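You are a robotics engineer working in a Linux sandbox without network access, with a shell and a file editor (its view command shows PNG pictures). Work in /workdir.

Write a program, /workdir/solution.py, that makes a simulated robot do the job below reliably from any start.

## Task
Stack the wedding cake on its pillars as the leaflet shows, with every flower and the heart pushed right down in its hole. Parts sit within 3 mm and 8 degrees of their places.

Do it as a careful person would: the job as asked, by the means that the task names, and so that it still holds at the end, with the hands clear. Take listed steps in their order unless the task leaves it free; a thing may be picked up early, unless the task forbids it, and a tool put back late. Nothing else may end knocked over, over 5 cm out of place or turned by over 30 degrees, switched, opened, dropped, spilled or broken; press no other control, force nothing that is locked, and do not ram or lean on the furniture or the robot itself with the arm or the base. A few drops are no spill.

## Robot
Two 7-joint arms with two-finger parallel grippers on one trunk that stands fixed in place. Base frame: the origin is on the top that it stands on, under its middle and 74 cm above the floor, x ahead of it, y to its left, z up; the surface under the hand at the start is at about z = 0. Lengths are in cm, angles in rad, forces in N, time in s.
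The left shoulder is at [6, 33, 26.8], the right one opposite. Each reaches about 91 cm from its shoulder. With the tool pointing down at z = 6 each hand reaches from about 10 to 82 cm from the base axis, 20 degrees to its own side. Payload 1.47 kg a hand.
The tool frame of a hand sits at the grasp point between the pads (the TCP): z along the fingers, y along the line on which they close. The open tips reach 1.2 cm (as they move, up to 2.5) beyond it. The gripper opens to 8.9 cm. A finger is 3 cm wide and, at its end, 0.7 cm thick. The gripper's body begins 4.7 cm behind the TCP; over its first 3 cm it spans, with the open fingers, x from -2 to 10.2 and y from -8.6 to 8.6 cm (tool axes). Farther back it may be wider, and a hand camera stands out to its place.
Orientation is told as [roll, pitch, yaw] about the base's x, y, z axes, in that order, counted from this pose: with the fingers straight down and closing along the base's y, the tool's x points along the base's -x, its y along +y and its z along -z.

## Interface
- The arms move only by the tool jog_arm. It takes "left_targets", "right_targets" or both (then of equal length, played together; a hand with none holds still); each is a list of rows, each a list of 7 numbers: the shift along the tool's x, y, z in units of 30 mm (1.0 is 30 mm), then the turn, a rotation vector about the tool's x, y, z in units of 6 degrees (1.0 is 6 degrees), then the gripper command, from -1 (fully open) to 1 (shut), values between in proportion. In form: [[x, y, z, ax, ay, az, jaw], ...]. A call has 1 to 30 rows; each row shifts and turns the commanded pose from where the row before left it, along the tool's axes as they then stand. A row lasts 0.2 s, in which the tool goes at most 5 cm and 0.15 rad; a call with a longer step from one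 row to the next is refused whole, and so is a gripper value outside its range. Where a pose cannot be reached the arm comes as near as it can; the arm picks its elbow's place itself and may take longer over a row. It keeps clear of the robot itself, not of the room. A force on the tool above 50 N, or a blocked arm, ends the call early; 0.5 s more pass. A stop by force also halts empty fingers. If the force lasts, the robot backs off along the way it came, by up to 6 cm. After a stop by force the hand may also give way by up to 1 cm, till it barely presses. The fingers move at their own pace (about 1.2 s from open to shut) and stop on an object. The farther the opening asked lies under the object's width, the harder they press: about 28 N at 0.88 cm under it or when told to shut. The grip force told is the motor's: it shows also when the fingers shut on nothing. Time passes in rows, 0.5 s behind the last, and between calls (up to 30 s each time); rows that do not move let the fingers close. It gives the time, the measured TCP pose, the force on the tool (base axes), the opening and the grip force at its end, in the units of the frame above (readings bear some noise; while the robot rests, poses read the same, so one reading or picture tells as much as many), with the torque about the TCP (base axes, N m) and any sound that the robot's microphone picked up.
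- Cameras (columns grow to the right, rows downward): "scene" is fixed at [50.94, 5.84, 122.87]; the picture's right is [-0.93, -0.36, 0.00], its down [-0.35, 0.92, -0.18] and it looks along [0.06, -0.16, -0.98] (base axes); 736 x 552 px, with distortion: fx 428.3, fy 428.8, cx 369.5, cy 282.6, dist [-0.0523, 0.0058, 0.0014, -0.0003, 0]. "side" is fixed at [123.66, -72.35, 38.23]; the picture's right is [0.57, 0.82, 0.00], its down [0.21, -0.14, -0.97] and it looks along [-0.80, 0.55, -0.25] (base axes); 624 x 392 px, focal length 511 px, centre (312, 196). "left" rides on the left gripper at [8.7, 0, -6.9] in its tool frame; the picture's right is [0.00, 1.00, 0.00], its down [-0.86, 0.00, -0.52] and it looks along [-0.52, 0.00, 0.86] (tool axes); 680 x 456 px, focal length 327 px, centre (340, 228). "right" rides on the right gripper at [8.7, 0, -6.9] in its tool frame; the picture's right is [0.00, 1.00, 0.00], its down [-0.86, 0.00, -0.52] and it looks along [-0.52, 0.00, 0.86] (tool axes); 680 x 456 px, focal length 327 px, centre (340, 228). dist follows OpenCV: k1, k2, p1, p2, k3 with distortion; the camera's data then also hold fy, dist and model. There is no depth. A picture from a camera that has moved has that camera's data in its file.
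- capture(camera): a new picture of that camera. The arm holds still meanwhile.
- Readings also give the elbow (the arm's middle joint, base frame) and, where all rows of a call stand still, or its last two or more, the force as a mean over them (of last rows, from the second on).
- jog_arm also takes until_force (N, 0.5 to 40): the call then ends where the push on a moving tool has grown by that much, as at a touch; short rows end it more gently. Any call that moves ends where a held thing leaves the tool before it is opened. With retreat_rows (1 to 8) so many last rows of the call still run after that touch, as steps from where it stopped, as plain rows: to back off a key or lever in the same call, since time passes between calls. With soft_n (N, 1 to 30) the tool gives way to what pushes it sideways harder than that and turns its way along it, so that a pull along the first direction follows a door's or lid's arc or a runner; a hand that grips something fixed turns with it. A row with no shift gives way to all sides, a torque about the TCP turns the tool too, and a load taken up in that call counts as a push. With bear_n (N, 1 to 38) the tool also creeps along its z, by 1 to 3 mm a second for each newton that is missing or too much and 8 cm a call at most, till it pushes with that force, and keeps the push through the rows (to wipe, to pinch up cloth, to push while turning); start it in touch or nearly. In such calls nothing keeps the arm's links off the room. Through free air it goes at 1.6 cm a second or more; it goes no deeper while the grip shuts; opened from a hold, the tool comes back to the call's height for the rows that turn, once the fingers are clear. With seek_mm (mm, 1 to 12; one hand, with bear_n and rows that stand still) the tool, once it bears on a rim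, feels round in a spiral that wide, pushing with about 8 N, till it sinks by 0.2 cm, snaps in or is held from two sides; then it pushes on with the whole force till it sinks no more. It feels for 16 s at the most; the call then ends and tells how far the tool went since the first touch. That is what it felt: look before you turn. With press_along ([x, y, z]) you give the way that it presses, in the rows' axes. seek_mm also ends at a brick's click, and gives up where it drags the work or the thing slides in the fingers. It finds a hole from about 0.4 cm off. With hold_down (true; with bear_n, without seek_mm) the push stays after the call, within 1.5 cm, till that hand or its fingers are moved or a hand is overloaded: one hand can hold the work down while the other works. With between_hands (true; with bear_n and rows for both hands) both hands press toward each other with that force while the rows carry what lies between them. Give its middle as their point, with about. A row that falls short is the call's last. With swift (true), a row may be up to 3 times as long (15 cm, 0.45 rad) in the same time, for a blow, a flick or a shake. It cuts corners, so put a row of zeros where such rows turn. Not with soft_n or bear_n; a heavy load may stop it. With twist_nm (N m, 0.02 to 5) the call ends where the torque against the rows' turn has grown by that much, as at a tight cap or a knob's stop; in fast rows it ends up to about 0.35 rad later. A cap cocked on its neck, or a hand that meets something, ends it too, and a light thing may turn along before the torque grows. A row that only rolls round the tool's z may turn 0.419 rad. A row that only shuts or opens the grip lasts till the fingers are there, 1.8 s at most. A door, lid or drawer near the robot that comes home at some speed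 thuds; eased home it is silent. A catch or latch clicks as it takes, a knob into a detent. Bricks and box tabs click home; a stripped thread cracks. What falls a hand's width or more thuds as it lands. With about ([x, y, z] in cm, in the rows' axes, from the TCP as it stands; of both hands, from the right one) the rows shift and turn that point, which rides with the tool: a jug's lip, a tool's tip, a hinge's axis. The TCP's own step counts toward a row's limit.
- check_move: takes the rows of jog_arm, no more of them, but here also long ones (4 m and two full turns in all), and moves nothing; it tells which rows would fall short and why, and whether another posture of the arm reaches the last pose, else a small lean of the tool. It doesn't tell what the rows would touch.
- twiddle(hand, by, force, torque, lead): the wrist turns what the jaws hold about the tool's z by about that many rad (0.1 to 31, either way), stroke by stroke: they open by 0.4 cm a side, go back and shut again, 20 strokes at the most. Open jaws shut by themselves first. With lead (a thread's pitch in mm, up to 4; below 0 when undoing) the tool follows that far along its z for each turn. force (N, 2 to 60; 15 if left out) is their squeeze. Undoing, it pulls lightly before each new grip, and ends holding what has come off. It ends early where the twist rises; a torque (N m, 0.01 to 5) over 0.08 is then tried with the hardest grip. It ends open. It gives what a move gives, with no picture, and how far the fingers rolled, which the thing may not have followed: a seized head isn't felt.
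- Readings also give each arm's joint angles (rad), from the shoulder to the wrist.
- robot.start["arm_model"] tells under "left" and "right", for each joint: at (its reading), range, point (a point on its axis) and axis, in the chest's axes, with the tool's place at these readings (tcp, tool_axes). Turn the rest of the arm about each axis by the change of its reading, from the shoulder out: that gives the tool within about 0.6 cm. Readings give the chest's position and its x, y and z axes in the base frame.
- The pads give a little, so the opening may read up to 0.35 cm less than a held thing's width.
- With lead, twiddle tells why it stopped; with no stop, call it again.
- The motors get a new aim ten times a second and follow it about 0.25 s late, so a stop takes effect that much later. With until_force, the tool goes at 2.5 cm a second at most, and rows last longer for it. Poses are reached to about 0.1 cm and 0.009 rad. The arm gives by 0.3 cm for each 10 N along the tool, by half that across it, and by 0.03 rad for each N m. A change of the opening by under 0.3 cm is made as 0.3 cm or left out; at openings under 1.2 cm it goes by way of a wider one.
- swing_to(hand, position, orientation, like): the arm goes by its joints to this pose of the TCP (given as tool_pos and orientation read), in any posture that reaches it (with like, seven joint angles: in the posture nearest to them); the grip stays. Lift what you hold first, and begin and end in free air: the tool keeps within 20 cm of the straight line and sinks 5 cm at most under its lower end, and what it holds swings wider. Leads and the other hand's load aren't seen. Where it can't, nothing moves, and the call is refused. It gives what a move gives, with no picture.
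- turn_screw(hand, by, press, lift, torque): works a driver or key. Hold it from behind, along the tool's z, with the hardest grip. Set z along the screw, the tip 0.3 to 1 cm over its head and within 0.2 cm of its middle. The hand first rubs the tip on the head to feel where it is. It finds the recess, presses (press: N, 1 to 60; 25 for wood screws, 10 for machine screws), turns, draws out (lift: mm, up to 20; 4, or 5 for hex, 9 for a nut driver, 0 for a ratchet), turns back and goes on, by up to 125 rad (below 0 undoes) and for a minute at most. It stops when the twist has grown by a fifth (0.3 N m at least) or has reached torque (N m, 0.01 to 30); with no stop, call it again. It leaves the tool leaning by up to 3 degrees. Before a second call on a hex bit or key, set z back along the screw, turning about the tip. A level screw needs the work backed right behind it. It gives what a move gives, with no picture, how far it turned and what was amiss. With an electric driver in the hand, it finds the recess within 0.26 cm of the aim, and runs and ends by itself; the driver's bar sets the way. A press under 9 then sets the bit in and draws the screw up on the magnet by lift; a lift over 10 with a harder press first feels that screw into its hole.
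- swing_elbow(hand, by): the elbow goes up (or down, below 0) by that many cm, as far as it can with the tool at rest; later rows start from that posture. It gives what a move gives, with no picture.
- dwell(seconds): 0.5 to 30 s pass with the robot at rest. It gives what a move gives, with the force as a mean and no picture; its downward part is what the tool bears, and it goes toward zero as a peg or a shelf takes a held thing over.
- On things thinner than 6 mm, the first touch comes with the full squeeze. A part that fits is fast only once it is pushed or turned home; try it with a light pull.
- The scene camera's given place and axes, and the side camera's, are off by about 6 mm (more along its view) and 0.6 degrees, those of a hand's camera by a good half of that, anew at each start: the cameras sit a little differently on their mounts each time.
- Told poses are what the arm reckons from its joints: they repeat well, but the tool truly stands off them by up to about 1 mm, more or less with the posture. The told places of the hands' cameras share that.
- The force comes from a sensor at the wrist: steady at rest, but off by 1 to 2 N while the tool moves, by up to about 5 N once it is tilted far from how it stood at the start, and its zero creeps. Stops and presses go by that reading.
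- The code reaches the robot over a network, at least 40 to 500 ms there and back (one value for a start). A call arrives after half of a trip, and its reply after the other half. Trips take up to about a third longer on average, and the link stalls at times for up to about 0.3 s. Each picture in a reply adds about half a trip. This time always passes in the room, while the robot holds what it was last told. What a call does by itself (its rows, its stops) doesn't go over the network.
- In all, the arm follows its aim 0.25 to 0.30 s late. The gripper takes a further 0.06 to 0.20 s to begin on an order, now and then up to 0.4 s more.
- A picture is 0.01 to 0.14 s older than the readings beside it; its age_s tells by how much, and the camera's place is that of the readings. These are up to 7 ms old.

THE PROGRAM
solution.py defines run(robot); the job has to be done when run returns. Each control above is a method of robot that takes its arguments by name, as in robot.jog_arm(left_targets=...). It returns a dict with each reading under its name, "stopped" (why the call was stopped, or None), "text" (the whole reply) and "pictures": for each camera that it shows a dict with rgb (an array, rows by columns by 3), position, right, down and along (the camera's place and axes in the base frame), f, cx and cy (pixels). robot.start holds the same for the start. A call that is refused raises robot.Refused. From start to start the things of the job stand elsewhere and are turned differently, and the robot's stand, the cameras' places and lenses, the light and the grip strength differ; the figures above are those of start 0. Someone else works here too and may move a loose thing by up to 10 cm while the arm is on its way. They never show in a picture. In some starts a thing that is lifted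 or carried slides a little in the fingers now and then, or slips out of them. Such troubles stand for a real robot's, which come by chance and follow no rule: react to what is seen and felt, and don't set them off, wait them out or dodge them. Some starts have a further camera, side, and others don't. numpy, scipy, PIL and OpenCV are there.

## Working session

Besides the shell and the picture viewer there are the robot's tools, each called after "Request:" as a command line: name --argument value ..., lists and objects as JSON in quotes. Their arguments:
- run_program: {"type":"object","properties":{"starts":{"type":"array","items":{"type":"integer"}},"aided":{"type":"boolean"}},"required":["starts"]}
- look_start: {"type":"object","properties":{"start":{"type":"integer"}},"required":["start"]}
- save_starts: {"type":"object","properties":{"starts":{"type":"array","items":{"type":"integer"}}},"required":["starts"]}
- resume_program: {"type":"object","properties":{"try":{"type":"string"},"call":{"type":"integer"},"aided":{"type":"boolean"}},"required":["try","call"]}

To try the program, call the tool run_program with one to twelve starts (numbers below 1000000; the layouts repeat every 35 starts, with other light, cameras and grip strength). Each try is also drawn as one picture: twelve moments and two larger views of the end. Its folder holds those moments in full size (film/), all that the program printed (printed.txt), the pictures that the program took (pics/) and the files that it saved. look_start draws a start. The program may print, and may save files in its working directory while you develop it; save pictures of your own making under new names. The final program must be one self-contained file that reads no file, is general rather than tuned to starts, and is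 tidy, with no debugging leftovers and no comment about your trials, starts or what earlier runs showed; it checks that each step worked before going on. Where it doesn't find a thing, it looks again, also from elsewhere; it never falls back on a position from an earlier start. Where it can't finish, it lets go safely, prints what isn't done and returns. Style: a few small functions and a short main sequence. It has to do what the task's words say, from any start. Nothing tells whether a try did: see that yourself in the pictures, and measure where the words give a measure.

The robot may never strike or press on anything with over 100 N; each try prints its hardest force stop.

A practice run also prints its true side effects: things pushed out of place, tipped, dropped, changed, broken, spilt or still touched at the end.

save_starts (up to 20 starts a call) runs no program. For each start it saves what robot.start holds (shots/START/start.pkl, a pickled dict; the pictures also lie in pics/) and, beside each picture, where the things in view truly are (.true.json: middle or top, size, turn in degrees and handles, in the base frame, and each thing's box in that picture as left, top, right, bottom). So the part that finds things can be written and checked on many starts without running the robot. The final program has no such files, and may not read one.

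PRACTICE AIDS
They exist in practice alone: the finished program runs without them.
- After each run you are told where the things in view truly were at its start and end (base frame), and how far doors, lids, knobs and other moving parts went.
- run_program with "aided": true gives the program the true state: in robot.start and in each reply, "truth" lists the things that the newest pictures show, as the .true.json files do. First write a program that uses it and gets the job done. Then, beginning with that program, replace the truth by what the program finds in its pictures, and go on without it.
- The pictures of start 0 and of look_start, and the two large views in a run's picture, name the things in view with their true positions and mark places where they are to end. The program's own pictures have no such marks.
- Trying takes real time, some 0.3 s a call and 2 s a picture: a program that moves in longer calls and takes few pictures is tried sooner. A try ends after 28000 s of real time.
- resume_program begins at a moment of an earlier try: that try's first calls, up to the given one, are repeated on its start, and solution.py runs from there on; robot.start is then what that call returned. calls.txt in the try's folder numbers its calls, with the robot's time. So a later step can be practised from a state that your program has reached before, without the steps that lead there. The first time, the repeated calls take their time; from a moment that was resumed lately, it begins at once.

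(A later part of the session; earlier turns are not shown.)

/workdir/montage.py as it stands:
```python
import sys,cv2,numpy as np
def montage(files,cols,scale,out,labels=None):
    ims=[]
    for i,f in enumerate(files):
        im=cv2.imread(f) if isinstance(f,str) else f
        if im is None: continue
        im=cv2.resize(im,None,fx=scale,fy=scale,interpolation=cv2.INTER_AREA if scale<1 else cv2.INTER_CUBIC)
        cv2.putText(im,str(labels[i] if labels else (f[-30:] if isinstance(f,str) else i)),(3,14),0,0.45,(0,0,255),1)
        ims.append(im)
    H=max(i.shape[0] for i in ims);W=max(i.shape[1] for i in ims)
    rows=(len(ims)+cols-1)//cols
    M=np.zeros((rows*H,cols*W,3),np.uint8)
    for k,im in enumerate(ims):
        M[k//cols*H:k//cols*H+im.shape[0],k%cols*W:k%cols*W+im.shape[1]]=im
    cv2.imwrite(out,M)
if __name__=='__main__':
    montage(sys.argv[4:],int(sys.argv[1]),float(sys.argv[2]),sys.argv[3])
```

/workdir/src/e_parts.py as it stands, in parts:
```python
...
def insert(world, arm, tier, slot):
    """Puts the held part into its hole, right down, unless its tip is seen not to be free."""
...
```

```bash
cd /workdir && cat src/e_parts.py
```

```text
# ---------------------------------------------------------------- flowers, pillars and the heart

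SEARCH = [(66, -12), (66, -32), (52, -22), (36, -16), (46, 10), (60, -48), (26, 6)]
ENTRY = 4.5     # how far above a part the hand starts down
MISHAPS = 4     # how many are borne for each kind of part


def spot_rod(world, kind, views, rough=None):
    """A pillar or the heart on the table: anywhere, or more surely where it was roughly seen."""
    part, score = rod_on_table(kind, views, world.solids(rough)[1:] + [TABLE_EDGE])
    if score > 0.2 and (not rough or score > 0.26 and norm(part.along(5) - rough.along(5)) < 8):
        return part


def spot_loose(world, views):
    """Notes roughly where parts lie about: on the table or, for flowers, also on top of something."""
    for kind in filter(world.missing, (*PILLARS, HEART)):
        if len(views) > 1 and (part := spot_rod(world, kind, views)):
            world.loose.append(part)
    supports = [TABLE] + [piece for holder in world.holders for piece in holder.body()]
    for kind, earlier in product(filter(world.missing, FLOWERS), views[:-1]):
        for head in heads(earlier, views[-1], kind, world.known()):
            resting = 0.6 < clearance(head[None] + 0.8 * UP, 0, supports) < 6.5
            new = all(norm(head - part.head) > 1.8 for part in world.loose)
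            if resting and new and clearance(head[None], 0, world.fixed[1:]) > 1:
                world.loose.append(Part(kind, head - (kind.length - kind.head) * UP, -UP, X))


def examine(world, arm, rough):
    """Looks closely at a loose part from all sides that the hand can get to; gives its pose, or None if it is not seen there."""
    kind, views, part = rough.kind, [], None
    at, distance = (rough.head, 21) if kind in FLOWERS else (rough.along(kind.length / 2), 27)
    for twist, pitch in ((-110, 50), (0, 88), (110, 50)):
        with suppress(Trouble):
            views.append(arm.look(at, distance, twist, pitch))
    if kind in FLOWERS:
        near = [head for pair in combinations(views, 2) for head in heads(*pair, kind, world.known()) if norm(head - at) < 2.2]
        part = flower_at(np.median(near, 0), kind, views) if near else None
    elif len(views) > 1:
        part = spot_rod(world, kind, views, rough) or spot_rod(world, kind, views[::-1], rough)
    log("examine", kind.name, part and (part.head.round(2), part.axis.round(2)), record=dict(rough=rough, part=part))
    return part


def find(world, arm, kind):
    """Finds a part that is not in the rack: where it was noted, or else from one lookout after another."""
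    views = []
    for lookout in (None, *SEARCH):
        if lookout:
            with suppress(Trouble):
                world.left.park()
            with suppress(Trouble):
                arm.fingers(FULL_GAP)
                views.append(look_down(arm, *lookout, 46))
                spot_loose(world, views)
            log("spotted", *[(part.kind.colour, *part.head.round()) for part in world.loose])
        for rough in sorted((part for part in world.loose if part.kind is kind), key=lambda part: part.head[2]):
            part = examine(world, arm, rough)
            world.loose.remove(rough)
            if part:
                world.loose.append(part)
                return part
    raise Trouble(f"a {kind.name} is nowhere to be seen")


def grip_place(part):
    """Where to take a part as it stands or lies: distance from its top, width, and the fingers' reach past it."""
    kind, rise = part.kind, part.axis[2]
    if rise > 0.5:
        return kind.length - 3.6 * kind.shank, 2 * kind.shank, 0.7
    if rise < -0.8 or kind in FLOWERS:
        return kind.head, kind.width, kind.bite
    return 4.9 if kind is HEART else 2.2, 2 * kind.shank, 0.85


def grasp_options(part):
    """Rolls round the part, slants from the fingers to its tip, offsets along the pads, shares of the full bite, and skews."""
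    if part.axis[2] < -0.8:
        return grid((0, 180) if part.kind is HEART else range(0, 360, 15), (0, -12, 12, -24), (0, -0.8, 0.8), [1], [0])
    if part.axis[2] > 0.5:
        return grid(range(0, 360, 15), np.r_[108:181:8, -108:-180:-8], (-0.8, 0.8), [1], [0])
    shares, skews = ((1, 0.75, 0.5, 0.35), (0, -22, 22, -40, 40)) if part.kind in FLOWERS else ((0.7, 0.5, 0.3, 0.1), [0])
    return grid(np.r_[-24:25:6, 156:205:6], np.r_[-112:113:8, -90, 90], (0, -0.8, 0.8), shares, skews)


def grasp_costs(part, slant, offset, share, skew):
    """How ill each grasp suits what follows: putting the part in, or else laying it down for a better one."""
    kind, (at, _, bite), standing = part.kind, grip_place(part), part.axis[2] < -0.8
    sine, cosine = np.sin(np.radians(slant)), np.cos(np.radians(slant))
    if part.axis[2] > 0.5:
        costs = np.abs(np.abs(slant) - 116) / 20 + np.where(offset * sine < 0, 0, np.inf)
    else:
        covered = (at + share * bite * cosine + 1.5 * np.abs(sine) - offset * sine + kind.sink - kind.length).clip(0)
        unseen, useless = (slant < -18) & (slant > (-84 if kind in FLOWERS else -52)), (slant < -98) | (slant > 34)
        costs = np.abs(slant) / (80 if kind in FLOWERS and not standing else 10) + 2 * unseen + 3.5 * useless + covered
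        costs = np.select([skew == 0, offset * sine > 0.4], [costs, np.abs(slant) / 80 + 7], np.inf)
    return costs + np.abs(offset) * (2.5 if standing else 0.5) + 3 * (1 - share)


def grasps(part):
    """Tool positions, rotations and costs for taking a part."""
    (at, width, bite), (roll, slant, offset, share, skew) = grip_place(part), grasp_options(part)
    across = unit(part.face - part.axis * (part.face @ part.axis) if part.axis[2] < -0.8 else np.cross(part.axis, UP + 0.02 * X))
    lengthwise = np.transpose([np.cross(across, part.axis), across, part.axis])
    rotations = turn(UP, skew) @ turn(part.axis, roll) @ lengthwise @ turn(Y, -slant)
    positions = part.along(at) - np.einsum("nij,nj->ni", rotations, np.c_[offset, 0 * offset, tip_reach(width) - share * bite])
    unhandy = 3 * np.abs(rotations[:, 2, 1]) + np.abs(wrap(bearing(rotations[:, :, 1]) - 270)) / 360
    usable = (positions[:, 2] > lowest(rotations, hand_balls(width + SLACK)) + 0.2) & (rotations[:, 2, 2] < -0.2)
    return positions[usable], rotations[usable], (grasp_costs(part, slant, offset, share, skew) + unhandy)[usable]


def pick(world, arm, part, solids):
    """Takes a part and lifts it clear, unless it is no longer there."""
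    kind, (at, width, _) = part.kind, grip_place(part)
    positions, rotations, costs = grasps(part)
    costs += 4 * sum(np.einsum("nij,ij->n", rotations, failed) > 2.85 for failed in arm.failed_grasps)
    best, q = arm.choose(positions, rotations, costs, ENTRY, width + SLACK, solids)
    arm.failed_grasps.append(rotations[best])
    arm.fingers(width + SLACK)
    arm.travel(positions[best] + ENTRY * UP, rotations[best], q)
    view = world.capture(arm.name)
    log("before pick", kind.name, "seen", view.has(part), "cost", costs[best].round(2), "axis", (part.axis @ rotations[best]).round(2),
        "z", rotations[best][:, 2].round(2), record=dict(part=part, pose=arm.pose))
    if not view.has(part):
        raise Trouble(f"a {kind.name} is not where it was")
    if arm.jog(positions[best], rotations[best], until_force=5) and arm.pose[0][2] > positions[best][2] + 0.3:
        arm.rise(ENTRY)
        raise Trouble(f"the hand met something above a {kind.name}")
    arm.fingers(width - (0.7 if kind in FLOWERS else 1.2))
    log("  gripped", arm.gap, arm.read("finger_force"), arm.read("contact_force"))
    if not max(arm.asked, 0) + 0.25 < arm.gap < width + 0.6:
        arm.let_go(ENTRY)
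        raise Trouble(f"the fingers did not get hold of a {kind.name}")
    position, rotation = arm.pose
    arm.load = part.moved(-rotation.T @ position, rotation.T)
    arm.load.tip[1] -= arm.load.along(at)[1]
    arm.failed_grasps.clear()


def take(world, arm, kind):
    """Gets a part of this kind into the hand: one that lies about, or else one from the rack."""
    rack = world.rack
    if world.missing(kind):
        part = find(world, arm, kind)
        pick(world, arm, part, arm.obstacles(part))
        world.loose.remove(part)
    else:
        slot = min(rack.filled.intersection(rack.slots_for(kind)))
        part = rack.part(slot)
        pick(world, arm, part, [piece for piece in arm.obstacles() if piece not in part.solids()])
        rack.filled.remove(slot)
    arm.rise(5.3)


def free_places(world, arm):
    """Handy places with room around them, between things that are known to stand on the table."""
    known = [holder.hole(slot)[:2] for holder in world.holders for slot in range(len(holder.slots))] + [arm.shoulder[:2]]
    places = np.transpose(grid(range(10, 80, 3), world.tiers[0].base[1] - np.arange(6, 50, 3), [0]))
    places = places[Delaunay(known).find_simplex(places[:, :2]) >= 0]
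    room = clearance(places[:, None] + 2 * UP, 0, world.solids()[1:])
    return places[np.argsort(np.abs(norm(places - arm.shoulder) - 55) / 4 - room.clip(None, 7.5))[:5]]


def lay_down(world, arm):
    """Puts the held part on its side at a free place; if the grip does not allow that, on its head."""
    load, places = arm.load, free_places(world, arm)
    place, yaw, tilt = grid(range(len(places)), range(0, 360, 30), range(-72, 29, 4))
    rotations = tool(yaw, tilt)
    axes, rest = rotations @ load.axis, lowest(rotations, load.balls())
    height = np.maximum(rest, lowest(rotations, hand_balls(arm.gap))) + 0.15
    positions = places[place.astype(int)] - (rotations @ load.head) * [1, 1, 0] + np.outer(height, UP)
    inward = np.abs(wrap(bearing(axes) - arm.facing(positions)))
    on_side, on_head = (axes[:, 2] < 0.26) & (axes[:, 2] > -0.5), axes[:, 2] > 0.998
    costs = np.select([on_side, on_head], [6 * np.abs(axes[:, 2] + 0.1) + (inward / 90) ** 2, 8], np.inf)
    costs += height - rest + place / 4
    best, q = arm.choose(positions, rotations, costs, ENTRY, arm.gap + SLACK, arm.obstacles(), wanted=2)
    arm.travel(positions[best] + ENTRY * UP, rotations[best], q)
    arm.jog(positions[best] - 0.6 * on_head[best] * UP, rotations[best], 0.5, until_force=3)
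    world.loose.append(load.moved(*arm.pose))
    log("laid down", world.loose[-1].head.round(1), world.loose[-1].axis.round(2), "tilt", tilt[best], "drop", (height - rest)[best].round(2))
    arm.let_go(ENTRY + 1)


def upright(load, yaws):
    """Tool rotations that point the load straight down."""
    return turn(UP, yaws) @ Rotation.align_vectors([-UP], [TOOL_DOWN @ load.axis])[0].as_matrix() @ TOOL_DOWN


def free_length(arm):
    """How deep the held part can go into a tier before the fingers come down on it; a hand that lies level stays higher."""
    load, fingers = arm.load, hand_balls(arm.gap)
    rotation = upright(load, 0)
    below_fingers = -(rotation @ load.tip)[2] - lowest(rotation, fingers[fingers[:, 2] > -3])
    return min(load.kind.sink, below_fingers - 0.2, np.inf if load.axis[2] > 0.5 else 4.3)


def hover_over(arm, seat):
    """Brings the held part upright over its hole; gives the tool's yaw."""
    load, kind, depth = arm.load, seat.kind, free_length(arm)
    yaws, costs = np.arange(0, 360, 15.0), 0
    if kind is HEART:
        yaws = bearing(seat.face) - bearing(upright(load, 0) @ load.face) + np.arange(0, 360, 60.0)
        costs = np.tile([0, 2, 2], 2)
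    rotations = upright(load, yaws)
    positions = seat.tip + (kind.sink - depth) * UP - rotations @ load.tip
    back = depth + (1.6 if kind.shank < 0.5 else 3.8)
    costs = costs + np.abs(wrap(yaws - 180)) / 180 + (wrap(yaws, 180) / 50) ** 2
    best, q = arm.choose(positions, rotations, costs, back, arm.gap + SLACK, arm.obstacles())
    arm.travel(positions[best] + back * UP, rotations[best], q)
    return yaws[best]


def watch(world, point, twist=0):
    """Sets the left camera to see a point from the side, if there is a way."""
    with suppress(Trouble):
        world.left.aim_camera(point + 2 * UP, 27, twist - 90, 22)


def worth(part, views):
    """How well two views fix a part's tip: they should see it from different sides, and past its head."""
    asides = np.array([np.cross(part.tip - part.head, unit(part.tip - view.frame[0])) for view in views])
    return norm(np.cross(*unit(asides))) * (1 if norm(asides).min() > part.kind.width / 2 + 0.35 else 0.3)


def sight_load(world, arm, hole):
    """The pose of the held part in the hand, from two pictures that are each lined up on the hole below it."""
    position, rotation = arm.pose
    part, views, pair = arm.load.moved(position, rotation), [], None
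    for camera, twist in ((arm.name, 0), ("left", 0), ("left", -55), ("left", 55)):
        if twist:
            watch(world, hole, twist)
        view = world.capture(camera)
        if view.shows(np.array([hole, part.tip])).all() and view.line_up(hole, part.kind.hole):
            views.append(view)
        pair = max(combinations(views, 2), key=lambda two: worth(part, two), default=None)
        log("  view", camera, twist, len(views), pair and worth(part, pair).round(2))
        if pair and worth(part, pair) > 0.38:
            break
    if not pair or worth(part, pair) < 0.2:
        raise Trouble(f"the hole for a {part.kind.name} is not in sight")
    fit = refit(part, list(pair), 1.5)
    log("sight", part.kind.name, "tip", ((fit.tip - part.tip) @ rotation).round(2), "head", ((fit.head - part.head) @ rotation).round(2),
        "gap", arm.gap, record=dict(load=arm.load, pose=arm.pose, hole=hole, fit=fit))
    return fit.moved(-rotation.T @ position, rotation.T)


def push_in(arm, hole, yaw):
    """Feeds the held part into its hole, and draws it out again if it sticks; gives how deep it is in."""
    kind, rotation, free, above = arm.load.kind, upright(arm.load, yaw), free_length(arm), arm.pose[0][2]
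    at_mouth = hole - rotation @ arm.load.tip
    arm.jog(at_mouth + (0.5 if kind in FLOWERS else 1.0) * UP, rotation)
    for force in (3, 6, 10):
        arm.jog(at_mouth - (free + 0.5 * (free == kind.sink)) * UP, rotation, step=0.45, until_force=force)
        depth = at_mouth[2] - arm.pose[0][2]
        log("  push", force, "depth", round(depth, 2), "of", round(free, 2), bool(arm.world.state["stopped"]), arm.read("contact_force"), arm.gap)
        if depth > free - 0.15 or depth < 0.2 or (force > 3 and depth < 1):
            break
    if depth < 0.5 * kind.sink:
        arm.rise(above - arm.pose[0][2])
    return depth


def press(arm, seat, above):
    """Pushes a part right down with the shut fingers; tells whether it is felt to be there."""
    top = seat.along(0) + tip_reach(0.3) * UP
    yaws = np.arange(0, 360, 30.0)
    rotations, solids = tool(yaws), [piece for piece in arm.obstacles() if piece not in seat.solids()]
    costs = np.abs(wrap(yaws - bearing(arm.pose[1][:, 1]) + 90)) / 90
    best, q = arm.choose(np.tile(top, (len(yaws), 1)), rotations, costs, above, 0.3, solids)
    arm.fingers(0.3)
    arm.travel(top + above * UP, rotations[best], q)
    for force in (4, 10):
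        arm.jog(top - 0.6 * UP, rotations[best], step=0.4, until_force=force)
        proud = arm.pose[0][2] - top[2]
        log("  press", force, "proud", round(proud, 2))
        if proud < 0.15:
            break
    arm.rise(above - proud)
    return abs(proud) < 0.3


def tip_free(arm):
    """Whether the held part can go in so far that it stands when it is let go."""
    return free_length(arm) > 0.55 * arm.load.kind.sink


def well_held(arm):
    """Whether the part can be put in as it is held: the hand not below it, its tip free and in the camera's view."""
    axis = arm.load.axis
    return axis[2] > -0.17 and axis[0] < 0.57 and abs(axis[1]) < 0.3 and tip_free(arm)


def insert(world, arm, tier, slot):
    """Puts the held part into its hole, right down, unless its tip is seen not to be free."""
    seat, hole = tier.part(slot), tier.hole(slot)
    for twist in (0, 20, -20, 20, 0):
        watch(world, hole, twist)
        yaw = hover_over(arm, seat)
        expected, arm.load = arm.load, sight_load(world, arm, hole)
        if not tip_free(arm):
            return
        if norm(arm.load.tip - expected.tip) < 0.6 and (depth := push_in(arm, hole, yaw)) >= 0.5 * seat.kind.sink:
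            break
    else:
        raise Trouble(f"a {seat.kind.name} does not go into its hole")
    arm.let_go(ENTRY)
    tier.filled.add(slot)
    seen = world.capture(arm.name).has(seat)
    log("  after", seen)
    if not (seen and abs(depth - seat.kind.sink) < 0.18 or press(arm, seat, max(seat.kind.sink - depth, 0) + 2)):
        tier.filled.remove(slot)
        raise Trouble(f"a {seat.kind.name} is not right down in its hole")


def take_stock(world, arm, tier, kind, twist):
    """After a mishap, sees anew where the rack and the tier stand and what is in their holes."""
    if arm.load and arm.load.axis[2] < 0.9:
        lay_down(world, arm)
    taken, empty = remeasure(world, world.rack, arm, twist)
    world.rack.filled = (world.rack.filled | taken) - empty
    _, empty = remeasure(world, tier, arm, twist)
    tier.filled -= empty
    for slot in set(tier.slots_for(kind)) - tier.filled - empty:
        if not arm.load and world.missing(kind) and press(arm, tier.part(slot), kind.sink + 1):
            tier.filled.add(slot)
    log("stock", sorted(world.rack.filled), sorted(tier.filled), world.rack.base[:2].round(1), tier.base[:2].round(1))


def fill(world, tier, kind):
    """Sets all parts of a kind into a tier, beginning farthest from the watching left hand."""
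    arm, mishaps, unsure = world.right, 0, False
    for _ in range(30):
        slots = sorted(set(tier.slots_for(kind)) - tier.filled, key=lambda slot: tier.hole(slot)[1])
        if not slots:
            return
        try:
            if unsure:
                take_stock(world, arm, tier, kind, 40 * (mishaps % 3 - 1))
            elif not arm.load:
                take(world, arm, kind)
            elif well_held(arm):
                insert(world, arm, tier, slots[0])
            else:
                lay_down(world, arm)
            unsure = False
        except Trouble as trouble:
            log("RETRY", repr(trouble), say=True, record=dump(world))
            mishaps, unsure = mishaps + 1, True
            if mishaps > MISHAPS:
                raise
    raise Trouble(f"a {kind.name} cannot be taken so that it goes in")


def decorate(world, tier):
    """Sets in a tier's flowers, then its pillars or the heart, and sees from above that none is missing."""
    for _ in range(3):
        for kind in dict.fromkeys(kind for kind, _, _ in tier.slots):
            fill(world, tier, kind)
        _, empty = remeasure(world, tier, world.right)
        log("checked", tier.name, sorted(_), sorted(empty), tier.base.round(2), round(tier.yaw, 1))
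        if not empty:
            return
        tier.filled -= empty
    raise Trouble(f"the parts do not stay in the {tier.name}")
```

View /workdir/runs/028_start946990/film.png

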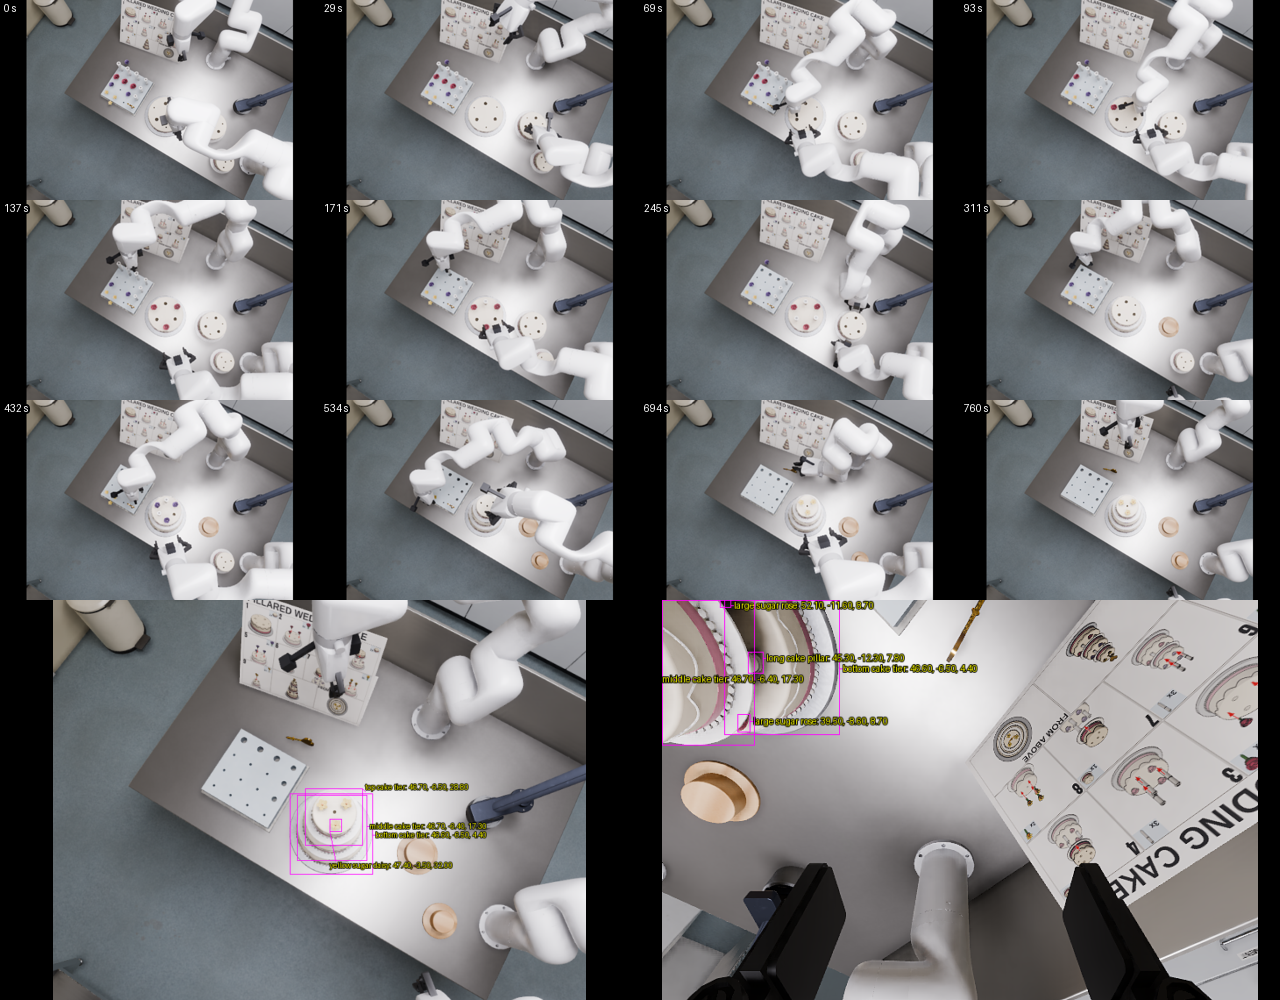

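```bash
cd /workdir && sed -n 340,425p runs/028_start946990/calls.txt | tr '\n' ';'; echo; ls runs/028_start946990/pics | grep png | tail -60 | tr '\n' ' '; cat dev/show.py; ls runs/028_start946990/film
```

```text
340 584.8 s swing_to;341 586.5 s swing_to;342 586.8 s capture;343 587.1 s capture;344 588.3 s jog_arm;345 590.5 s jog_arm;346 591.9 s jog_arm;347 593.1 s jog_arm;348 593.3 s capture;349 594.8 s jog_arm;350 596.2 s swing_to;351 597.9 s swing_to;352 598.1 s capture;353 600.8 s jog_arm;354 602.2 s jog_arm;355 603.5 s jog_arm;356 604.8 s swing_to;357 607.2 s swing_to;358 608.9 s swing_to;359 609.1 s capture;360 609.5 s capture;361 611.4 s swing_to;362 613.4 s swing_to;363 615.3 s swing_to;364 615.5 s capture;365 615.8 s capture;366 618.1 s swing_to;367 619.8 s swing_to;368 621.5 s swing_to;369 621.8 s capture;370 622.1 s capture;371 624.4 s swing_to;372 626.2 s swing_to;373 628.1 s swing_to;374 628.3 s capture;375 628.7 s capture;376 630.7 s swing_to;377 632.8 s swing_to;378 634.4 s swing_to;379 634.6 s capture;380 635.0 s capture;381 637.2 s swing_to;382 639.4 s swing_to;383 639.6 s capture;384 642.9 s swing_to;385 643.1 s capture;386 646.7 s swing_to;387 648.1 s swing_to;388 648.3 s capture;389 648.7 s capture;390 650.7 s swing_to;391 652.6 s swing_to;392 654.0 s swing_to;393 654.2 s capture;394 654.5 s capture;395 657.6 s swing_to;396 659.0 s swing_to;397 660.9 s swing_to;398 661.0 s capture;399 661.4 s capture;400 664.5 s swing_to;401 666.7 s swing_to;402 669.0 s swing_to;403 669.2 s capture;404 669.6 s capture;405 672.3 s swing_to;406 674.8 s swing_to;407 677.0 s swing_to;408 677.3 s capture;409 677.7 s capture;410 680.0 s swing_to;411 682.6 s swing_to;412 684.5 s swing_to;413 686.3 s swing_to;414 687.9 s swing_to;415 690.8 s jog_arm;416 692.2 s jog_arm;417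 693.6 s jog_arm;418 695.6 s jog_arm;419 697.4 s swing_to;420 700.6 s swing_to;421 700.8 s capture;422 704.0 s swing_to;423 704.2 s capture;424 709.6 s swing_to;425 709.8 s capture;
303_right.png 304_left.png 310_right.png 313_right.png 320_left.png 321_right.png 337_left.png 339_right.png 341_right.png 343_right.png 346_right.png 354_right.png 355_left.png 360_right.png 363_right.png 371_right.png 372_left.png 377_right.png 380_right.png 387_right.png 388_left.png 394_right.png 398_right.png 405_right.png 406_left.png 410_right.png 411_left.png 415_right.png 416_left.png 421_right.png 422_left.png 426_right.png 427_left.png 430_right.png 432_right.png 435_right.png 436_left.png 440_right.png 441_left.png 446_right.png 447_left.png 451_right.png 452_left.png 456_right.png 457_left.png 472_right.png 474_right.png 476_right.png 478_right.png 480_right.png 482_right.png 484_right.png 486_right.png 489_right.png 491_right.png 493_right.png 495_right.png 497_right.png 499_right.png 501_right.png #!/usr/bin/env python3
# show.py RUN cols scale idx...   (idx = picture numbers pN as in the log, 1-based; optional crop x0:y0:x1:y1 after @)
import sys,glob,cv2;sys.path.insert(0,'/workdir')
from montage import montage
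def pics(run):
    d=f'/workdir/runs/{run}'
    return [f for f in sorted(glob.glob(d+'/pics/*.png'),key=lambda f:int(f.split('/')[-1].split('_')[0])) if '/000_' not in f]
if __name__=='__main__':
    ims=[];lab=[];run=sys.argv[1]
    for a in sys.argv[4:]:
        a,_,c=a.partition('@')
        if '/' in a: run,a=a.split('/')
        f=pics(run)[int(a)-1 if int(a)>0 else int(a)];im=cv2.imread(f)
        if c: x0,y0,x1,y1=map(int,c.split(':'));im=im[y0:y1,x0:x1]
        ims.append(im);lab.append(f'{run} p{a} '+f.split('/')[-1])
    montage(ims,int(sys.argv[2]),float(sys.argv[3]),'/workdir/tmp/m.png',lab)
00_0s.png
01_29s.png
02_69s.png
03_93s.png
04_137s.png
05_171s.png
06_245s.png
07_311s.png
08_432s.png
09_534s.png
10_694s.png
11_760s.png
```

```bash
cd /workdir && python3 - <<'E'
import sys;sys.path.insert(0,'/workdir')
import cv2
from montage import montage
d='runs/028_start946990/pics/'
fs=['398_right','405_right','406_left','410_right','411_left','415_right','416_left','421_right','422_left']
montage([cv2.imread(d+f+'.png') for f in fs],3,0.85,'/workdir/tmp/m.png',fs)
E
cat src/c_see.py
```

```text
# ---------------------------------------------------------------- pictures

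SOCKET = 0.5    # radius of the socket in a pillar's cap


def closed(image, size):
    """The image with its dark gaps of up to this size filled in."""
    return cv2.morphologyEx(image, cv2.MORPH_CLOSE, np.ones((size, size)))


def ellipses(mask):
    """The middles, and the longer and shorter radii, of the roundish patches in a mask."""
    for outline in cv2.findContours(np.uint8(mask), cv2.RETR_LIST, cv2.CHAIN_APPROX_NONE)[0]:
        moments, area = cv2.moments(outline), -cv2.contourArea(outline, True)
        if area > 2:
            spread = np.linalg.eigvalsh([[moments["mu20"], moments["mu11"]], [moments["mu11"], moments["mu02"]]])
            radii = 2 * np.sqrt(spread[::-1].clip(0) / area)
            if area > 0.8 * np.pi * radii.prod():
                yield moments["m10"] / area, moments["m01"] / area, *(radii + 0.5)


class View:
    """A picture with its camera; `mount` corrects the camera's told place and axes."""

    def __init__(self, camera, picture, mount):
        self.camera, self.picture, self.mount = camera, picture, mount
        self.focal = np.array([picture["f"], picture.get("fy", picture["f"])])
        self.centre = np.array([picture["cx"], picture["cy"]])
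        self.dist = np.zeros(5) if picture.get("dist") is None else np.array(picture["dist"], float)
        self.rgb = cv2.GaussianBlur(np.asarray(picture["rgb"], np.float32), (0, 0), 0.7)
        self.grey = self.rgb.mean(2)
        self.shade = np.log(self.grey + 10)
        self.found = {}

    @property
    def frame(self):
        axes = np.array([self.picture[axis] for axis in ("right", "down", "along")]).T
        askew = Rotation.from_rotvec(self.mount[3:], degrees=True).as_matrix()
        return self.picture["position"] + axes @ self.mount[:3], axes @ askew

    def pixel(self, points):
        origin, axes = self.frame
        local = (points - origin) @ axes
        x, y = np.moveaxis(local[..., :2] / local[..., 2:].clip(0.1), -1, 0)
        k1, k2, p1, p2, k3 = self.dist
        r2 = x * x + y * y
        gain = 1 + r2 * (k1 + r2 * (k2 + r2 * k3))
        bent = [x * gain + 2 * p1 * x * y + p2 * (r2 + 2 * x * x), y * gain + p1 * (r2 + 2 * y * y) + 2 * p2 * x * y]
        return np.stack(bent, -1) * self.focal + self.centre

    def rays(self, pixels):
        """Lines of sight, scaled to unit depth."""
        flat = ((pixels - self.centre) / self.focal).reshape(-1, 2)
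        if len(flat):
            flat = cv2.undistortPoints(flat[:, None], np.eye(3), self.dist)[:, 0]
        return np.c_[flat, np.ones(len(flat))] @ self.frame[1].T

    def sample(self, image, points, outside=0.0):
        pixels = self.pixel(points)
        return map_coordinates(image, [pixels[..., 1], pixels[..., 0]], order=1, cval=outside)

    def shows(self, points):
        pixels = self.pixel(points)
        return ((pixels > 8) & (pixels < np.array(self.grey.shape[::-1]) - 8)).all(-1)

    @cached_property
    def tints(self):
        """How red and how blue each pixel is against green, without the picture's colour cast."""
        logs = np.log(self.rgb + 10)
        tints = logs[..., ::2] - logs[..., 1:2]
        plain = (np.abs(tints).max(2) < 0.2) & (self.grey > 60)
        return np.moveaxis(tints - np.median(tints[plain], 0), 2, 0)

    @cached_property
    def greenness(self):
        return (-self.tints.max(0)).clip(0, 0.3)

    def mask(self, colour):
        red, blue = self.tints
        if colour in ("yellow", "gold"):
            return (red > 0.02) & (blue < -0.08) & ((red - blue) * np.sqrt(self.grey / 200) > 0.21)
        if colour == "red":
            return (red > 0.33) & (blue > -0.08) & (red > blue)
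        return (blue > 0.14) & (red > 0.03) & (red < blue)

    def bloom(self, colour):
        """Petals of this colour, and calyxes and stems."""
        return np.uint8(self.mask(colour) | (self.greenness > 0.1))

    def blobs(self, colour):
        """Patches of a colour: their middles, and their longer and shorter radii, in pixels."""
        if colour not in self.found:
            if colour == "dark":
                masks = [self.grey < 0.72 * closed(self.grey, size) for size in (11, 25, 57)]
            else:
                masks = [closed(np.uint8(self.mask(colour)), 3)]
            self.found[colour] = np.reshape([blob for mask in masks for blob in ellipses(mask)], (-1, 4))
        return self.found[colour]

    def spots(self, colour, height, radius):
        """Where round patches of this colour and size lie, if they are at this height."""
        blobs, origin = self.blobs(colour), self.frame[0]
        rays = self.rays(blobs[:, :2])
        depth = (height - origin[2]) / rays[:, 2]
        size = np.sqrt(blobs[:, 2] * blobs[:, 3]) * depth / self.focal[0] / radius
        return (origin + rays * depth[:, None])[(size > 0.6) & (size < 1.5) & (blobs[:, 2] < 2.2 * blobs[:, 3])]

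    def spot_near(self, colour, point, radius, within):
        spots = self.spots(colour, point[2], radius)
        if len(spots) and norm(spots - point).min() < within:
            return spots[norm(spots - point).argmin()]

    def plain_round(self, point, radius):
        """Whether the level surface round a disc is plain, as it is round a hole."""
        around = self.sample(self.grey, point + (radius + 0.7) * heading(np.arange(0, 360, 30.0)))
        return around.min() > 0.75 * around.max()

    def hole_near(self, point, radius, within):
        """The exact middle of a hole, from its rim."""
        middle = self.spot_near("dark", point, radius, within)
        if middle is None:
            return None
        spokes, steps = heading(np.arange(0, 360, 10.0)), np.linspace(0.4, 1.7, 40) * radius
        for _ in range(2):
            profiles = self.sample(self.grey, middle + spokes[:, None] * steps[:, None])
            rim = steps[np.gradient(profiles, axis=1).argmax(1)]
            fit = least_squares(lambda v: spokes[:, :2] @ v[:2] + v[2] - rim, [0, 0, radius], loss="cauchy", f_scale=0.02)
            middle = middle + [*fit.x[:2], 0]
        return middle if np.median(np.abs(fit.fun)) < 0.04 else None

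    def darkness(self, point, radius, reach):
        """Shifts in pixels round a point, and for each how much darker a level disc there is than its rim."""
        shifts = np.transpose(grid(*[np.linspace(-reach, reach, 61)] * 2)) * self.focal / norm(point - self.frame[0])
        spokes = heading(np.arange(0, 360, 20.0))
        circles = [self.pixel(point + out * spokes) + shifts[:, None] for out in (0.6 * radius, radius + 0.25)]
        inside, outside = (map_coordinates(self.shade, circle.T[::-1], order=1, mode="nearest") for circle in circles)
        return shifts, np.percentile(outside, 25, axis=0) - inside.mean(0)

    def line_up(self, hole, radius):
        """Shifts the picture so that the hole near this point falls on it; tells whether there is one."""
        shifts, contrast = self.darkness(hole, radius, 0.8)
        if contrast.max() < 0.12:
            return False
        self.centre = self.centre + np.average(shifts, 0, (contrast - 0.85 * contrast.max()).clip(0))
        return True

    def has_hole(self, point, radius):
        """Whether a bare hole is seen here; a shadow is not as dark."""
        return self.spot_near("dark", point, radius, 0.5) is not None and self.darkness(point, radius, 0.4)[1].max() > 0.3

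    def has(self, part):
        """Whether the part is seen to be at this pose: a pillar by its outline or socket, others by their colour."""
        if part.kind in PILLARS and part.axis[2] > -0.8:
            tips = part.tip + np.outer([-0.2, 0, 0.2], np.cross(part.axis, UP))
            return rod_score(self, part.kind, tips, np.tile(part.axis, (3, 1))).max() > 0.1
        if part.kind in PILLARS:
            return self.darkness(part.along(0), SOCKET, 0.4)[1].max() > 0.15
        spokes = turn(unit(part.head - self.frame[0]), np.arange(0, 360, 30.0)) @ self.frame[1][:, 0]
        points = part.head + np.multiply.outer([0.2, 0.45, 0.7], spokes) * part.kind.width / 2
        return self.sample(np.float32(self.bloom(part.kind.colour)), points).mean() > 0.3

    def patches(self, colour, known):
        """Middles and radii, in pixels, of the heads of a colour, apart from the known round things."""
        labels = cv2.connectedComponents(closed(self.bloom(colour), 5))[1] * self.mask(colour)
        large = [label for label in np.flatnonzero(np.bincount(labels.ravel()) > 12) if label]
        hulls = [cv2.moments(cv2.convexHull(cv2.findNonZero(np.uint8(labels == label)))) for label in large]
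        area, column, row = np.reshape([[hull["m00"], hull["m10"], hull["m01"]] for hull in hulls if hull["m00"]], (-1, 3)).T
        found = np.c_[column / area, row / area, np.sqrt(area / np.pi)]
        for point, radius in known:
            found = found[norm(np.cross(unit(self.rays(found[:, :2])), point - self.frame[0])) > radius]
        return found


def crossings(first, second, first_pixels, second_pixels):
    """Where pairs of lines of sight come nearest, and by how much they miss each other."""
    a, b = unit(first.rays(first_pixels)), unit(second.rays(second_pixels))
    start, base, normal = first.frame[0], second.frame[0] - first.frame[0], np.cross(a, b)
    s, t = ((np.cross(base, ray) * normal).sum(1) / (norm(normal) ** 2).clip(1e-9) for ray in (b, a))
    near, far = start + s[:, None] * a, start + base + t[:, None] * b
    return (near + far) / 2, np.where((s > 5) & (t > 5) & (norm(normal) > 0.12), norm(near - far), np.inf)


def heads(first, second, kind, known=()):
    """Places where both views show a patch of the colour and size of this kind's head."""
    pairs = np.reshape(list(product(first.patches(kind.colour, known), second.patches(kind.colour, known))), (-1, 2, 3))
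    points, miss = crossings(first, second, pairs[:, 0, :2], pairs[:, 1, :2])
    scales = [(points - view.frame[0]) @ view.frame[1][:, 2] / view.focal[0] for view in (first, second)]
    sizes = pairs[:, :, 2].T * scales / (kind.width / 2)
    return points[(miss < 0.9) & (sizes.min(0) > 0.4) & (sizes.max(0) < 1.4) & (points[:, 2] > -1)]


def flower_at(head, kind, views):
    """The pose of the flower whose head is about here. One that shows no stem can only be standing on it."""
    rise, stem = np.linspace(-1, 1, 1500), kind.length - kind.head
    axes = heading(137.5 * np.arange(len(rise))) * np.sqrt(1 - rise ** 2)[:, None] + np.outer(rise, UP)
    stems = head + axes[:, None] * np.linspace(kind.head + 0.8, stem, 8)[:, None]
    green = sum(np.sqrt(view.sample(cv2.dilate(view.greenness, np.ones((3, 3))), stems).mean(1)) for view in views)
    green *= stems[:, -1, 2] > -0.5
    best = green.argmax()
    log("  stem", kind.name, head.round(2), axes[best].round(2), green[best].round(2))
    if abs(head[2] - stem) < 0.6 and (green[best] < 1 or axes[best, 2] < -0.9):
        return Part(kind, head * [1, 1, 0], -UP, X)
    if green[best] < 0.7:
        return None
    part = refit(Part(kind, stems[best, -1], axes[best], X), views, 0.8)
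    if part.axis[2] > 0.97:
        return Part(kind, np.array([*part.along(2.5)[:2], max(part.tip[2], kind.length)]), UP, X)
    return part


def textured_points(first, second):
    """Points on printed or patterned things that both views show."""
    sift = cv2.SIFT_create(contrastThreshold=0.015)
    (here, looks), (there, others) = (sift.detectAndCompute(np.uint8(view.grey), None) for view in (first, second))
    if min(len(here), len(there)) < 2:
        return np.zeros((0, 3))
    pairs = [(*here[best.queryIdx].pt, *there[best.trainIdx].pt) for best, next_best in cv2.BFMatcher().knnMatch(looks, others, 2)
             if best.distance < 0.75 * next_best.distance]
    points, miss = crossings(first, second, *np.split(np.reshape(pairs, (-1, 4)), 2, 1))
    points = points[miss < 0.6]
    return points[cKDTree(points).query_ball_point(points, 5, return_length=True) > 3]


def marks(holder):
    """What may be seen of each slot: its hole, or its flower's head. Yields slot, colour, point, radius."""
    for slot, (kind, _, _) in enumerate(holder.slots):
        yield slot, "dark", holder.hole(slot), kind.hole
        if kind in FLOWERS and slot in holder.filled:
            yield slot, kind.colour, holder.part(slot).head, kind.width / 2


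def matches(holder, views):
    """Each mark with each spot that might be it: slot, weight, x, y of the mark, x, y of the spot. A head weighs more."""
    for view, (slot, colour, point, radius) in product(views, marks(holder)):
        for spot in view.spots(colour, point[2], radius):
            if norm(spot) < 110 and (colour != "dark" or view.plain_round(spot, radius)):
                yield slot, 1.1 if colour == "dark" else 1.5, *point[:2], *spot[:2]


def locate(holder, views, level, near=None):
    """Finds the pattern of a holder whose underside is at `level`; tells whether it did."""
    pairs = np.array(list(matches(replace(holder, base=level * UP, yaw=0.0), views)))
    if not len(pairs):
        return False
    (slots, weights), own, seen = pairs[:, :2].T, pairs[:, 2:4], pairs[:, 4:]
    period, votes = 120 if holder.plate else 360, []
    for yaw in range(0, period, 2):
        centres = seen - own @ turn(UP, yaw)[:2, :2].T
        tree, support = cKDTree(centres), np.zeros((len(pairs), len(holder.slots)))
        close = tree.sparse_distance_matrix(tree, 0.7, output_type="ndarray")
        np.maximum.at(support, (close["i"], slots[close["j"]].astype(int)), weights[close["j"]] - close["v"] / 5)
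        evidence = support.sum(1) * (near is None or norm(centres - near[:2]) < 13)
        votes.append((evidence.max(), yaw, norm(centres - centres[evidence.argmax()]) < 0.7))
    evidence, yaw, agree = max(votes, key=lambda vote: vote[0])
    if evidence < (4 if holder.plate else 9.5):
        return False
    own, seen = own[agree], seen[agree]
    fit = least_squares(lambda v: (own @ turn(UP, v[2])[:2, :2].T + v[:2] - seen).ravel(), [*seen.mean(0), yaw])
    holder.base = np.array([*fit.x[:2], level])
    holder.yaw += wrap(fit.x[2] - holder.yaw, period)
    return True


def refine(holders, views, mounts=()):
    """Fits the holders' poses, and the mounts given, to the marks in the views."""
    sightings = []
    for view, holder in product(views, holders):
        for index, (_, colour, point, radius) in enumerate(marks(holder)):
            distance = norm(point - view.frame[0])
            spot = view.hole_near(point, radius, 0.8) if colour == "dark" else view.spot_near(colour, point, radius, 0.8)
            if spot is not None and distance < 60:
                blur = 0.3 if point[2] == holder.hole(0)[2] else 0.3 + 30 / distance
                sightings.append((view, holder, index, view.pixel(spot), blur))

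    def misses(values):
        for holder, (x, y, yaw) in zip(holders, values[:3 * len(holders)].reshape(-1, 3)):
            holder.base, holder.yaw = np.array([x, y, holder.base[2]]), yaw
        for mount, value in zip(mounts, values[3 * len(holders):].reshape(-1, 6)):
            mount[:] = value
        points = {holder: [mark[2] for mark in marks(holder)] for holder in holders}
        seen = [(view.pixel(points[holder][index]) - pixel) / blur for view, holder, index, pixel, blur in sightings]
        return np.concatenate(seen + [mount / 0.35 for mount in mounts] + [(values - first) / 20])

    first = np.concatenate([[*holder.base[:2], holder.yaw] for holder in holders] + list(mounts))
    misses(least_squares(misses, first, loss="soft_l1", max_nfev=25).x)


def occupancy(holder, views):
    """The slots where the part alone is seen, and those where the bare hole alone is seen."""
    slots = range(len(holder.slots))
    taken = {slot for view, slot in product(views, slots) if view.has(holder.part(slot))}
    bare = {slot for view, slot in product(views, slots) if view.has_hole(holder.hole(slot), holder.slots[slot][0].hole)}
    return taken - bare, bare - taken


def edge_score(view, kind, points, outward):
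    """How clearly a part ends at these points: a flower by its green, others by any change of brightness or tint."""
    images = [view.greenness] if kind in FLOWERS else [view.shade, *view.tints]
    steps = np.stack([view.sample(image, points - outward) - view.sample(image, points + outward) for image in images], -1)
    return np.sqrt((steps[..., 0] if kind in FLOWERS else norm(steps)).clip(0, 0.5) + 0.01).mean(1)


def outline_score(view, kind, tips, axes):
    """How well the outline of the stem or shaft fits the picture, for each of many poses. No edge should lie within it."""
    taper = 2.2 * kind.shank
    bare = kind.sink - 0.5 if kind in FLOWERS else kind.length - 4
    up = np.r_[np.linspace(0.25, 1, 4) * taper, np.linspace(taper, bare, 9)[1:]][:, None]
    radii, blur = np.interp(up, [0, taper], [kind.tip, kind.shank]), 1.3 * norm(tips[0] - view.frame[0]) / view.focal[0]
    tips, axes = tips[:, None], axes[:, None]
    sight, middles = unit(tips - view.frame[0]), tips - up * axes
    side = unit(np.cross(axes, sight))
    forward = np.cross(sight, side)
    one, other = (edge_score(view, kind, middles + radii * out, blur * out) for out in (side, -side))
    end = edge_score(view, kind, tips + kind.tip * np.abs((sight * axes).sum(2, keepdims=True)) * forward, blur * forward)
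    score = np.sqrt(one * other) + 0.25 * end
    if kind not in FLOWERS:
        within = view.sample(view.shade, middles + np.multiply.outer(np.linspace(-1, 1, 6), (radii - 2 * blur).clip(0) * side))
        score -= 0.7 * np.sqrt(np.abs(np.diff(within, axis=0)).max(0).clip(0, 0.5) + 0.01).mean(1)
    return score


def refit(part, views, reach):
    """The pose near this one whose outline fits the views best; `reach` is how far it may be off."""
    kind, head, tip = part.kind, part.head, part.tip
    offsets = np.linspace(-1, 1, 25)
    at_head, at_tip = np.array(grid(offsets, offsets))[..., None]
    for scale in (reach, reach / 2, 0.2, 0.1):
        for view in views + [None] * (kind in FLOWERS):
            axis = unit(tip - head)
            if view:
                side = unit(np.cross(axis, tip - view.frame[0]))
                heads, tips = head + at_head * scale * side / 2, tip + at_tip * scale * side
            else:
                heads, tips = [end + np.outer(offsets * min(scale, 1), axis) for end in (head, tip)]
            score = sum(outline_score(one, kind, tips, unit(tips - heads)) for one in ([view] if view else views))
            score -= (0.1 if kind in FLOWERS else 0.6) * norm(heads - part.head) + 0.02 * norm(tips - part.tip)
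            head, tip = heads[score.argmax()], tips[score.argmax()]
    return Part(kind, tip, unit(tip - head), part.face)


def rod_score(view, kind, tips, axes):
    """How steadily the brightness steps across the sides and ends of a pillar or the heart's stem, for each of many poses."""
    up = np.linspace(0, kind.length - 4 * (kind is HEART), 24)[:, None]
    radii = np.interp(up, [0, 2.2 * kind.shank, kind.length - 1, kind.length], [kind.tip, kind.shank, kind.shank, kind.width / 2])
    side, ahead = unit(np.cross(axes, tips - view.frame[0]))[:, None], axes[:, None]
    middles = tips[:, None] - up * ahead
    edges = (middles + radii * side, side), (middles - radii * side, -side), (middles[:, :1], ahead), (middles[:, -1:], -ahead)
    steps = [view.sample(view.shade, points - 0.15 * out) - view.sample(view.shade, points + 0.15 * out) for points, out in edges]
    one, other, tip, top = (np.abs((np.sign(step) * np.abs(step).clip(0, 0.2) ** 0.5).mean(1)) for step in steps)
    if kind is HEART:
        golden = view.sample(np.float32(view.mask(kind.colour)), tips - (kind.length - kind.head) * axes)
        return (np.sqrt(one * other) + 0.3 * tip) * golden
    return np.sqrt(one * other) + 0.3 * np.sqrt(tip * top)


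def rod_on_table(kind, views, solids):
    """The likeliest pillar or heart on the open table with a side on a straight edge of the last view, and its score."""
    origin, lines = views[-1].frame[0], cv2.createLineSegmentDetector(quant=1.0).detect(np.uint8(views[-1].grey))[0]
    if lines is None:
        return None, 0
    rays = views[-1].rays(lines.reshape(-1, 2))
    ends = (origin + rays * (kind.shank - origin[2]) / rays[:, 2:]).reshape(-1, 2, 3)
    middles, spans = ends.mean(1), ends[:, 1] - ends[:, 0]
    in_sight = clearance(middles[:, None] + unit(origin - middles)[:, None] * np.arange(0, 30, 1.5)[:, None], 0, solids) > 1
    lines = np.flatnonzero(in_sight & (norm(spans) > 1.5) & (norm(spans) < kind.length) & (norm(middles) < 90))
    if not len(lines):
        return None, 0
    line, way, aside, along = np.array(grid(lines, (-1, 1), (-kind.shank, kind.shank), np.arange(0, kind.length, 0.2)))[..., None]
    axes = unit(spans)[line[:, 0].astype(int)] * way
    tips = middles[line[:, 0].astype(int)] + axes * along + np.cross(axes, UP) * aside
    scores = np.sort([rod_score(view, kind, tips, axes) for view in views], 0)
    scores = np.sqrt(scores[-2] * np.median(scores, 0))
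    log("  rod", kind.name, scores.max().round(2), tips[scores.argmax()].round(1), axes[scores.argmax()].round(2))
    return Part(kind, tips[scores.argmax()], axes[scores.argmax()], UP), scores.max()
```

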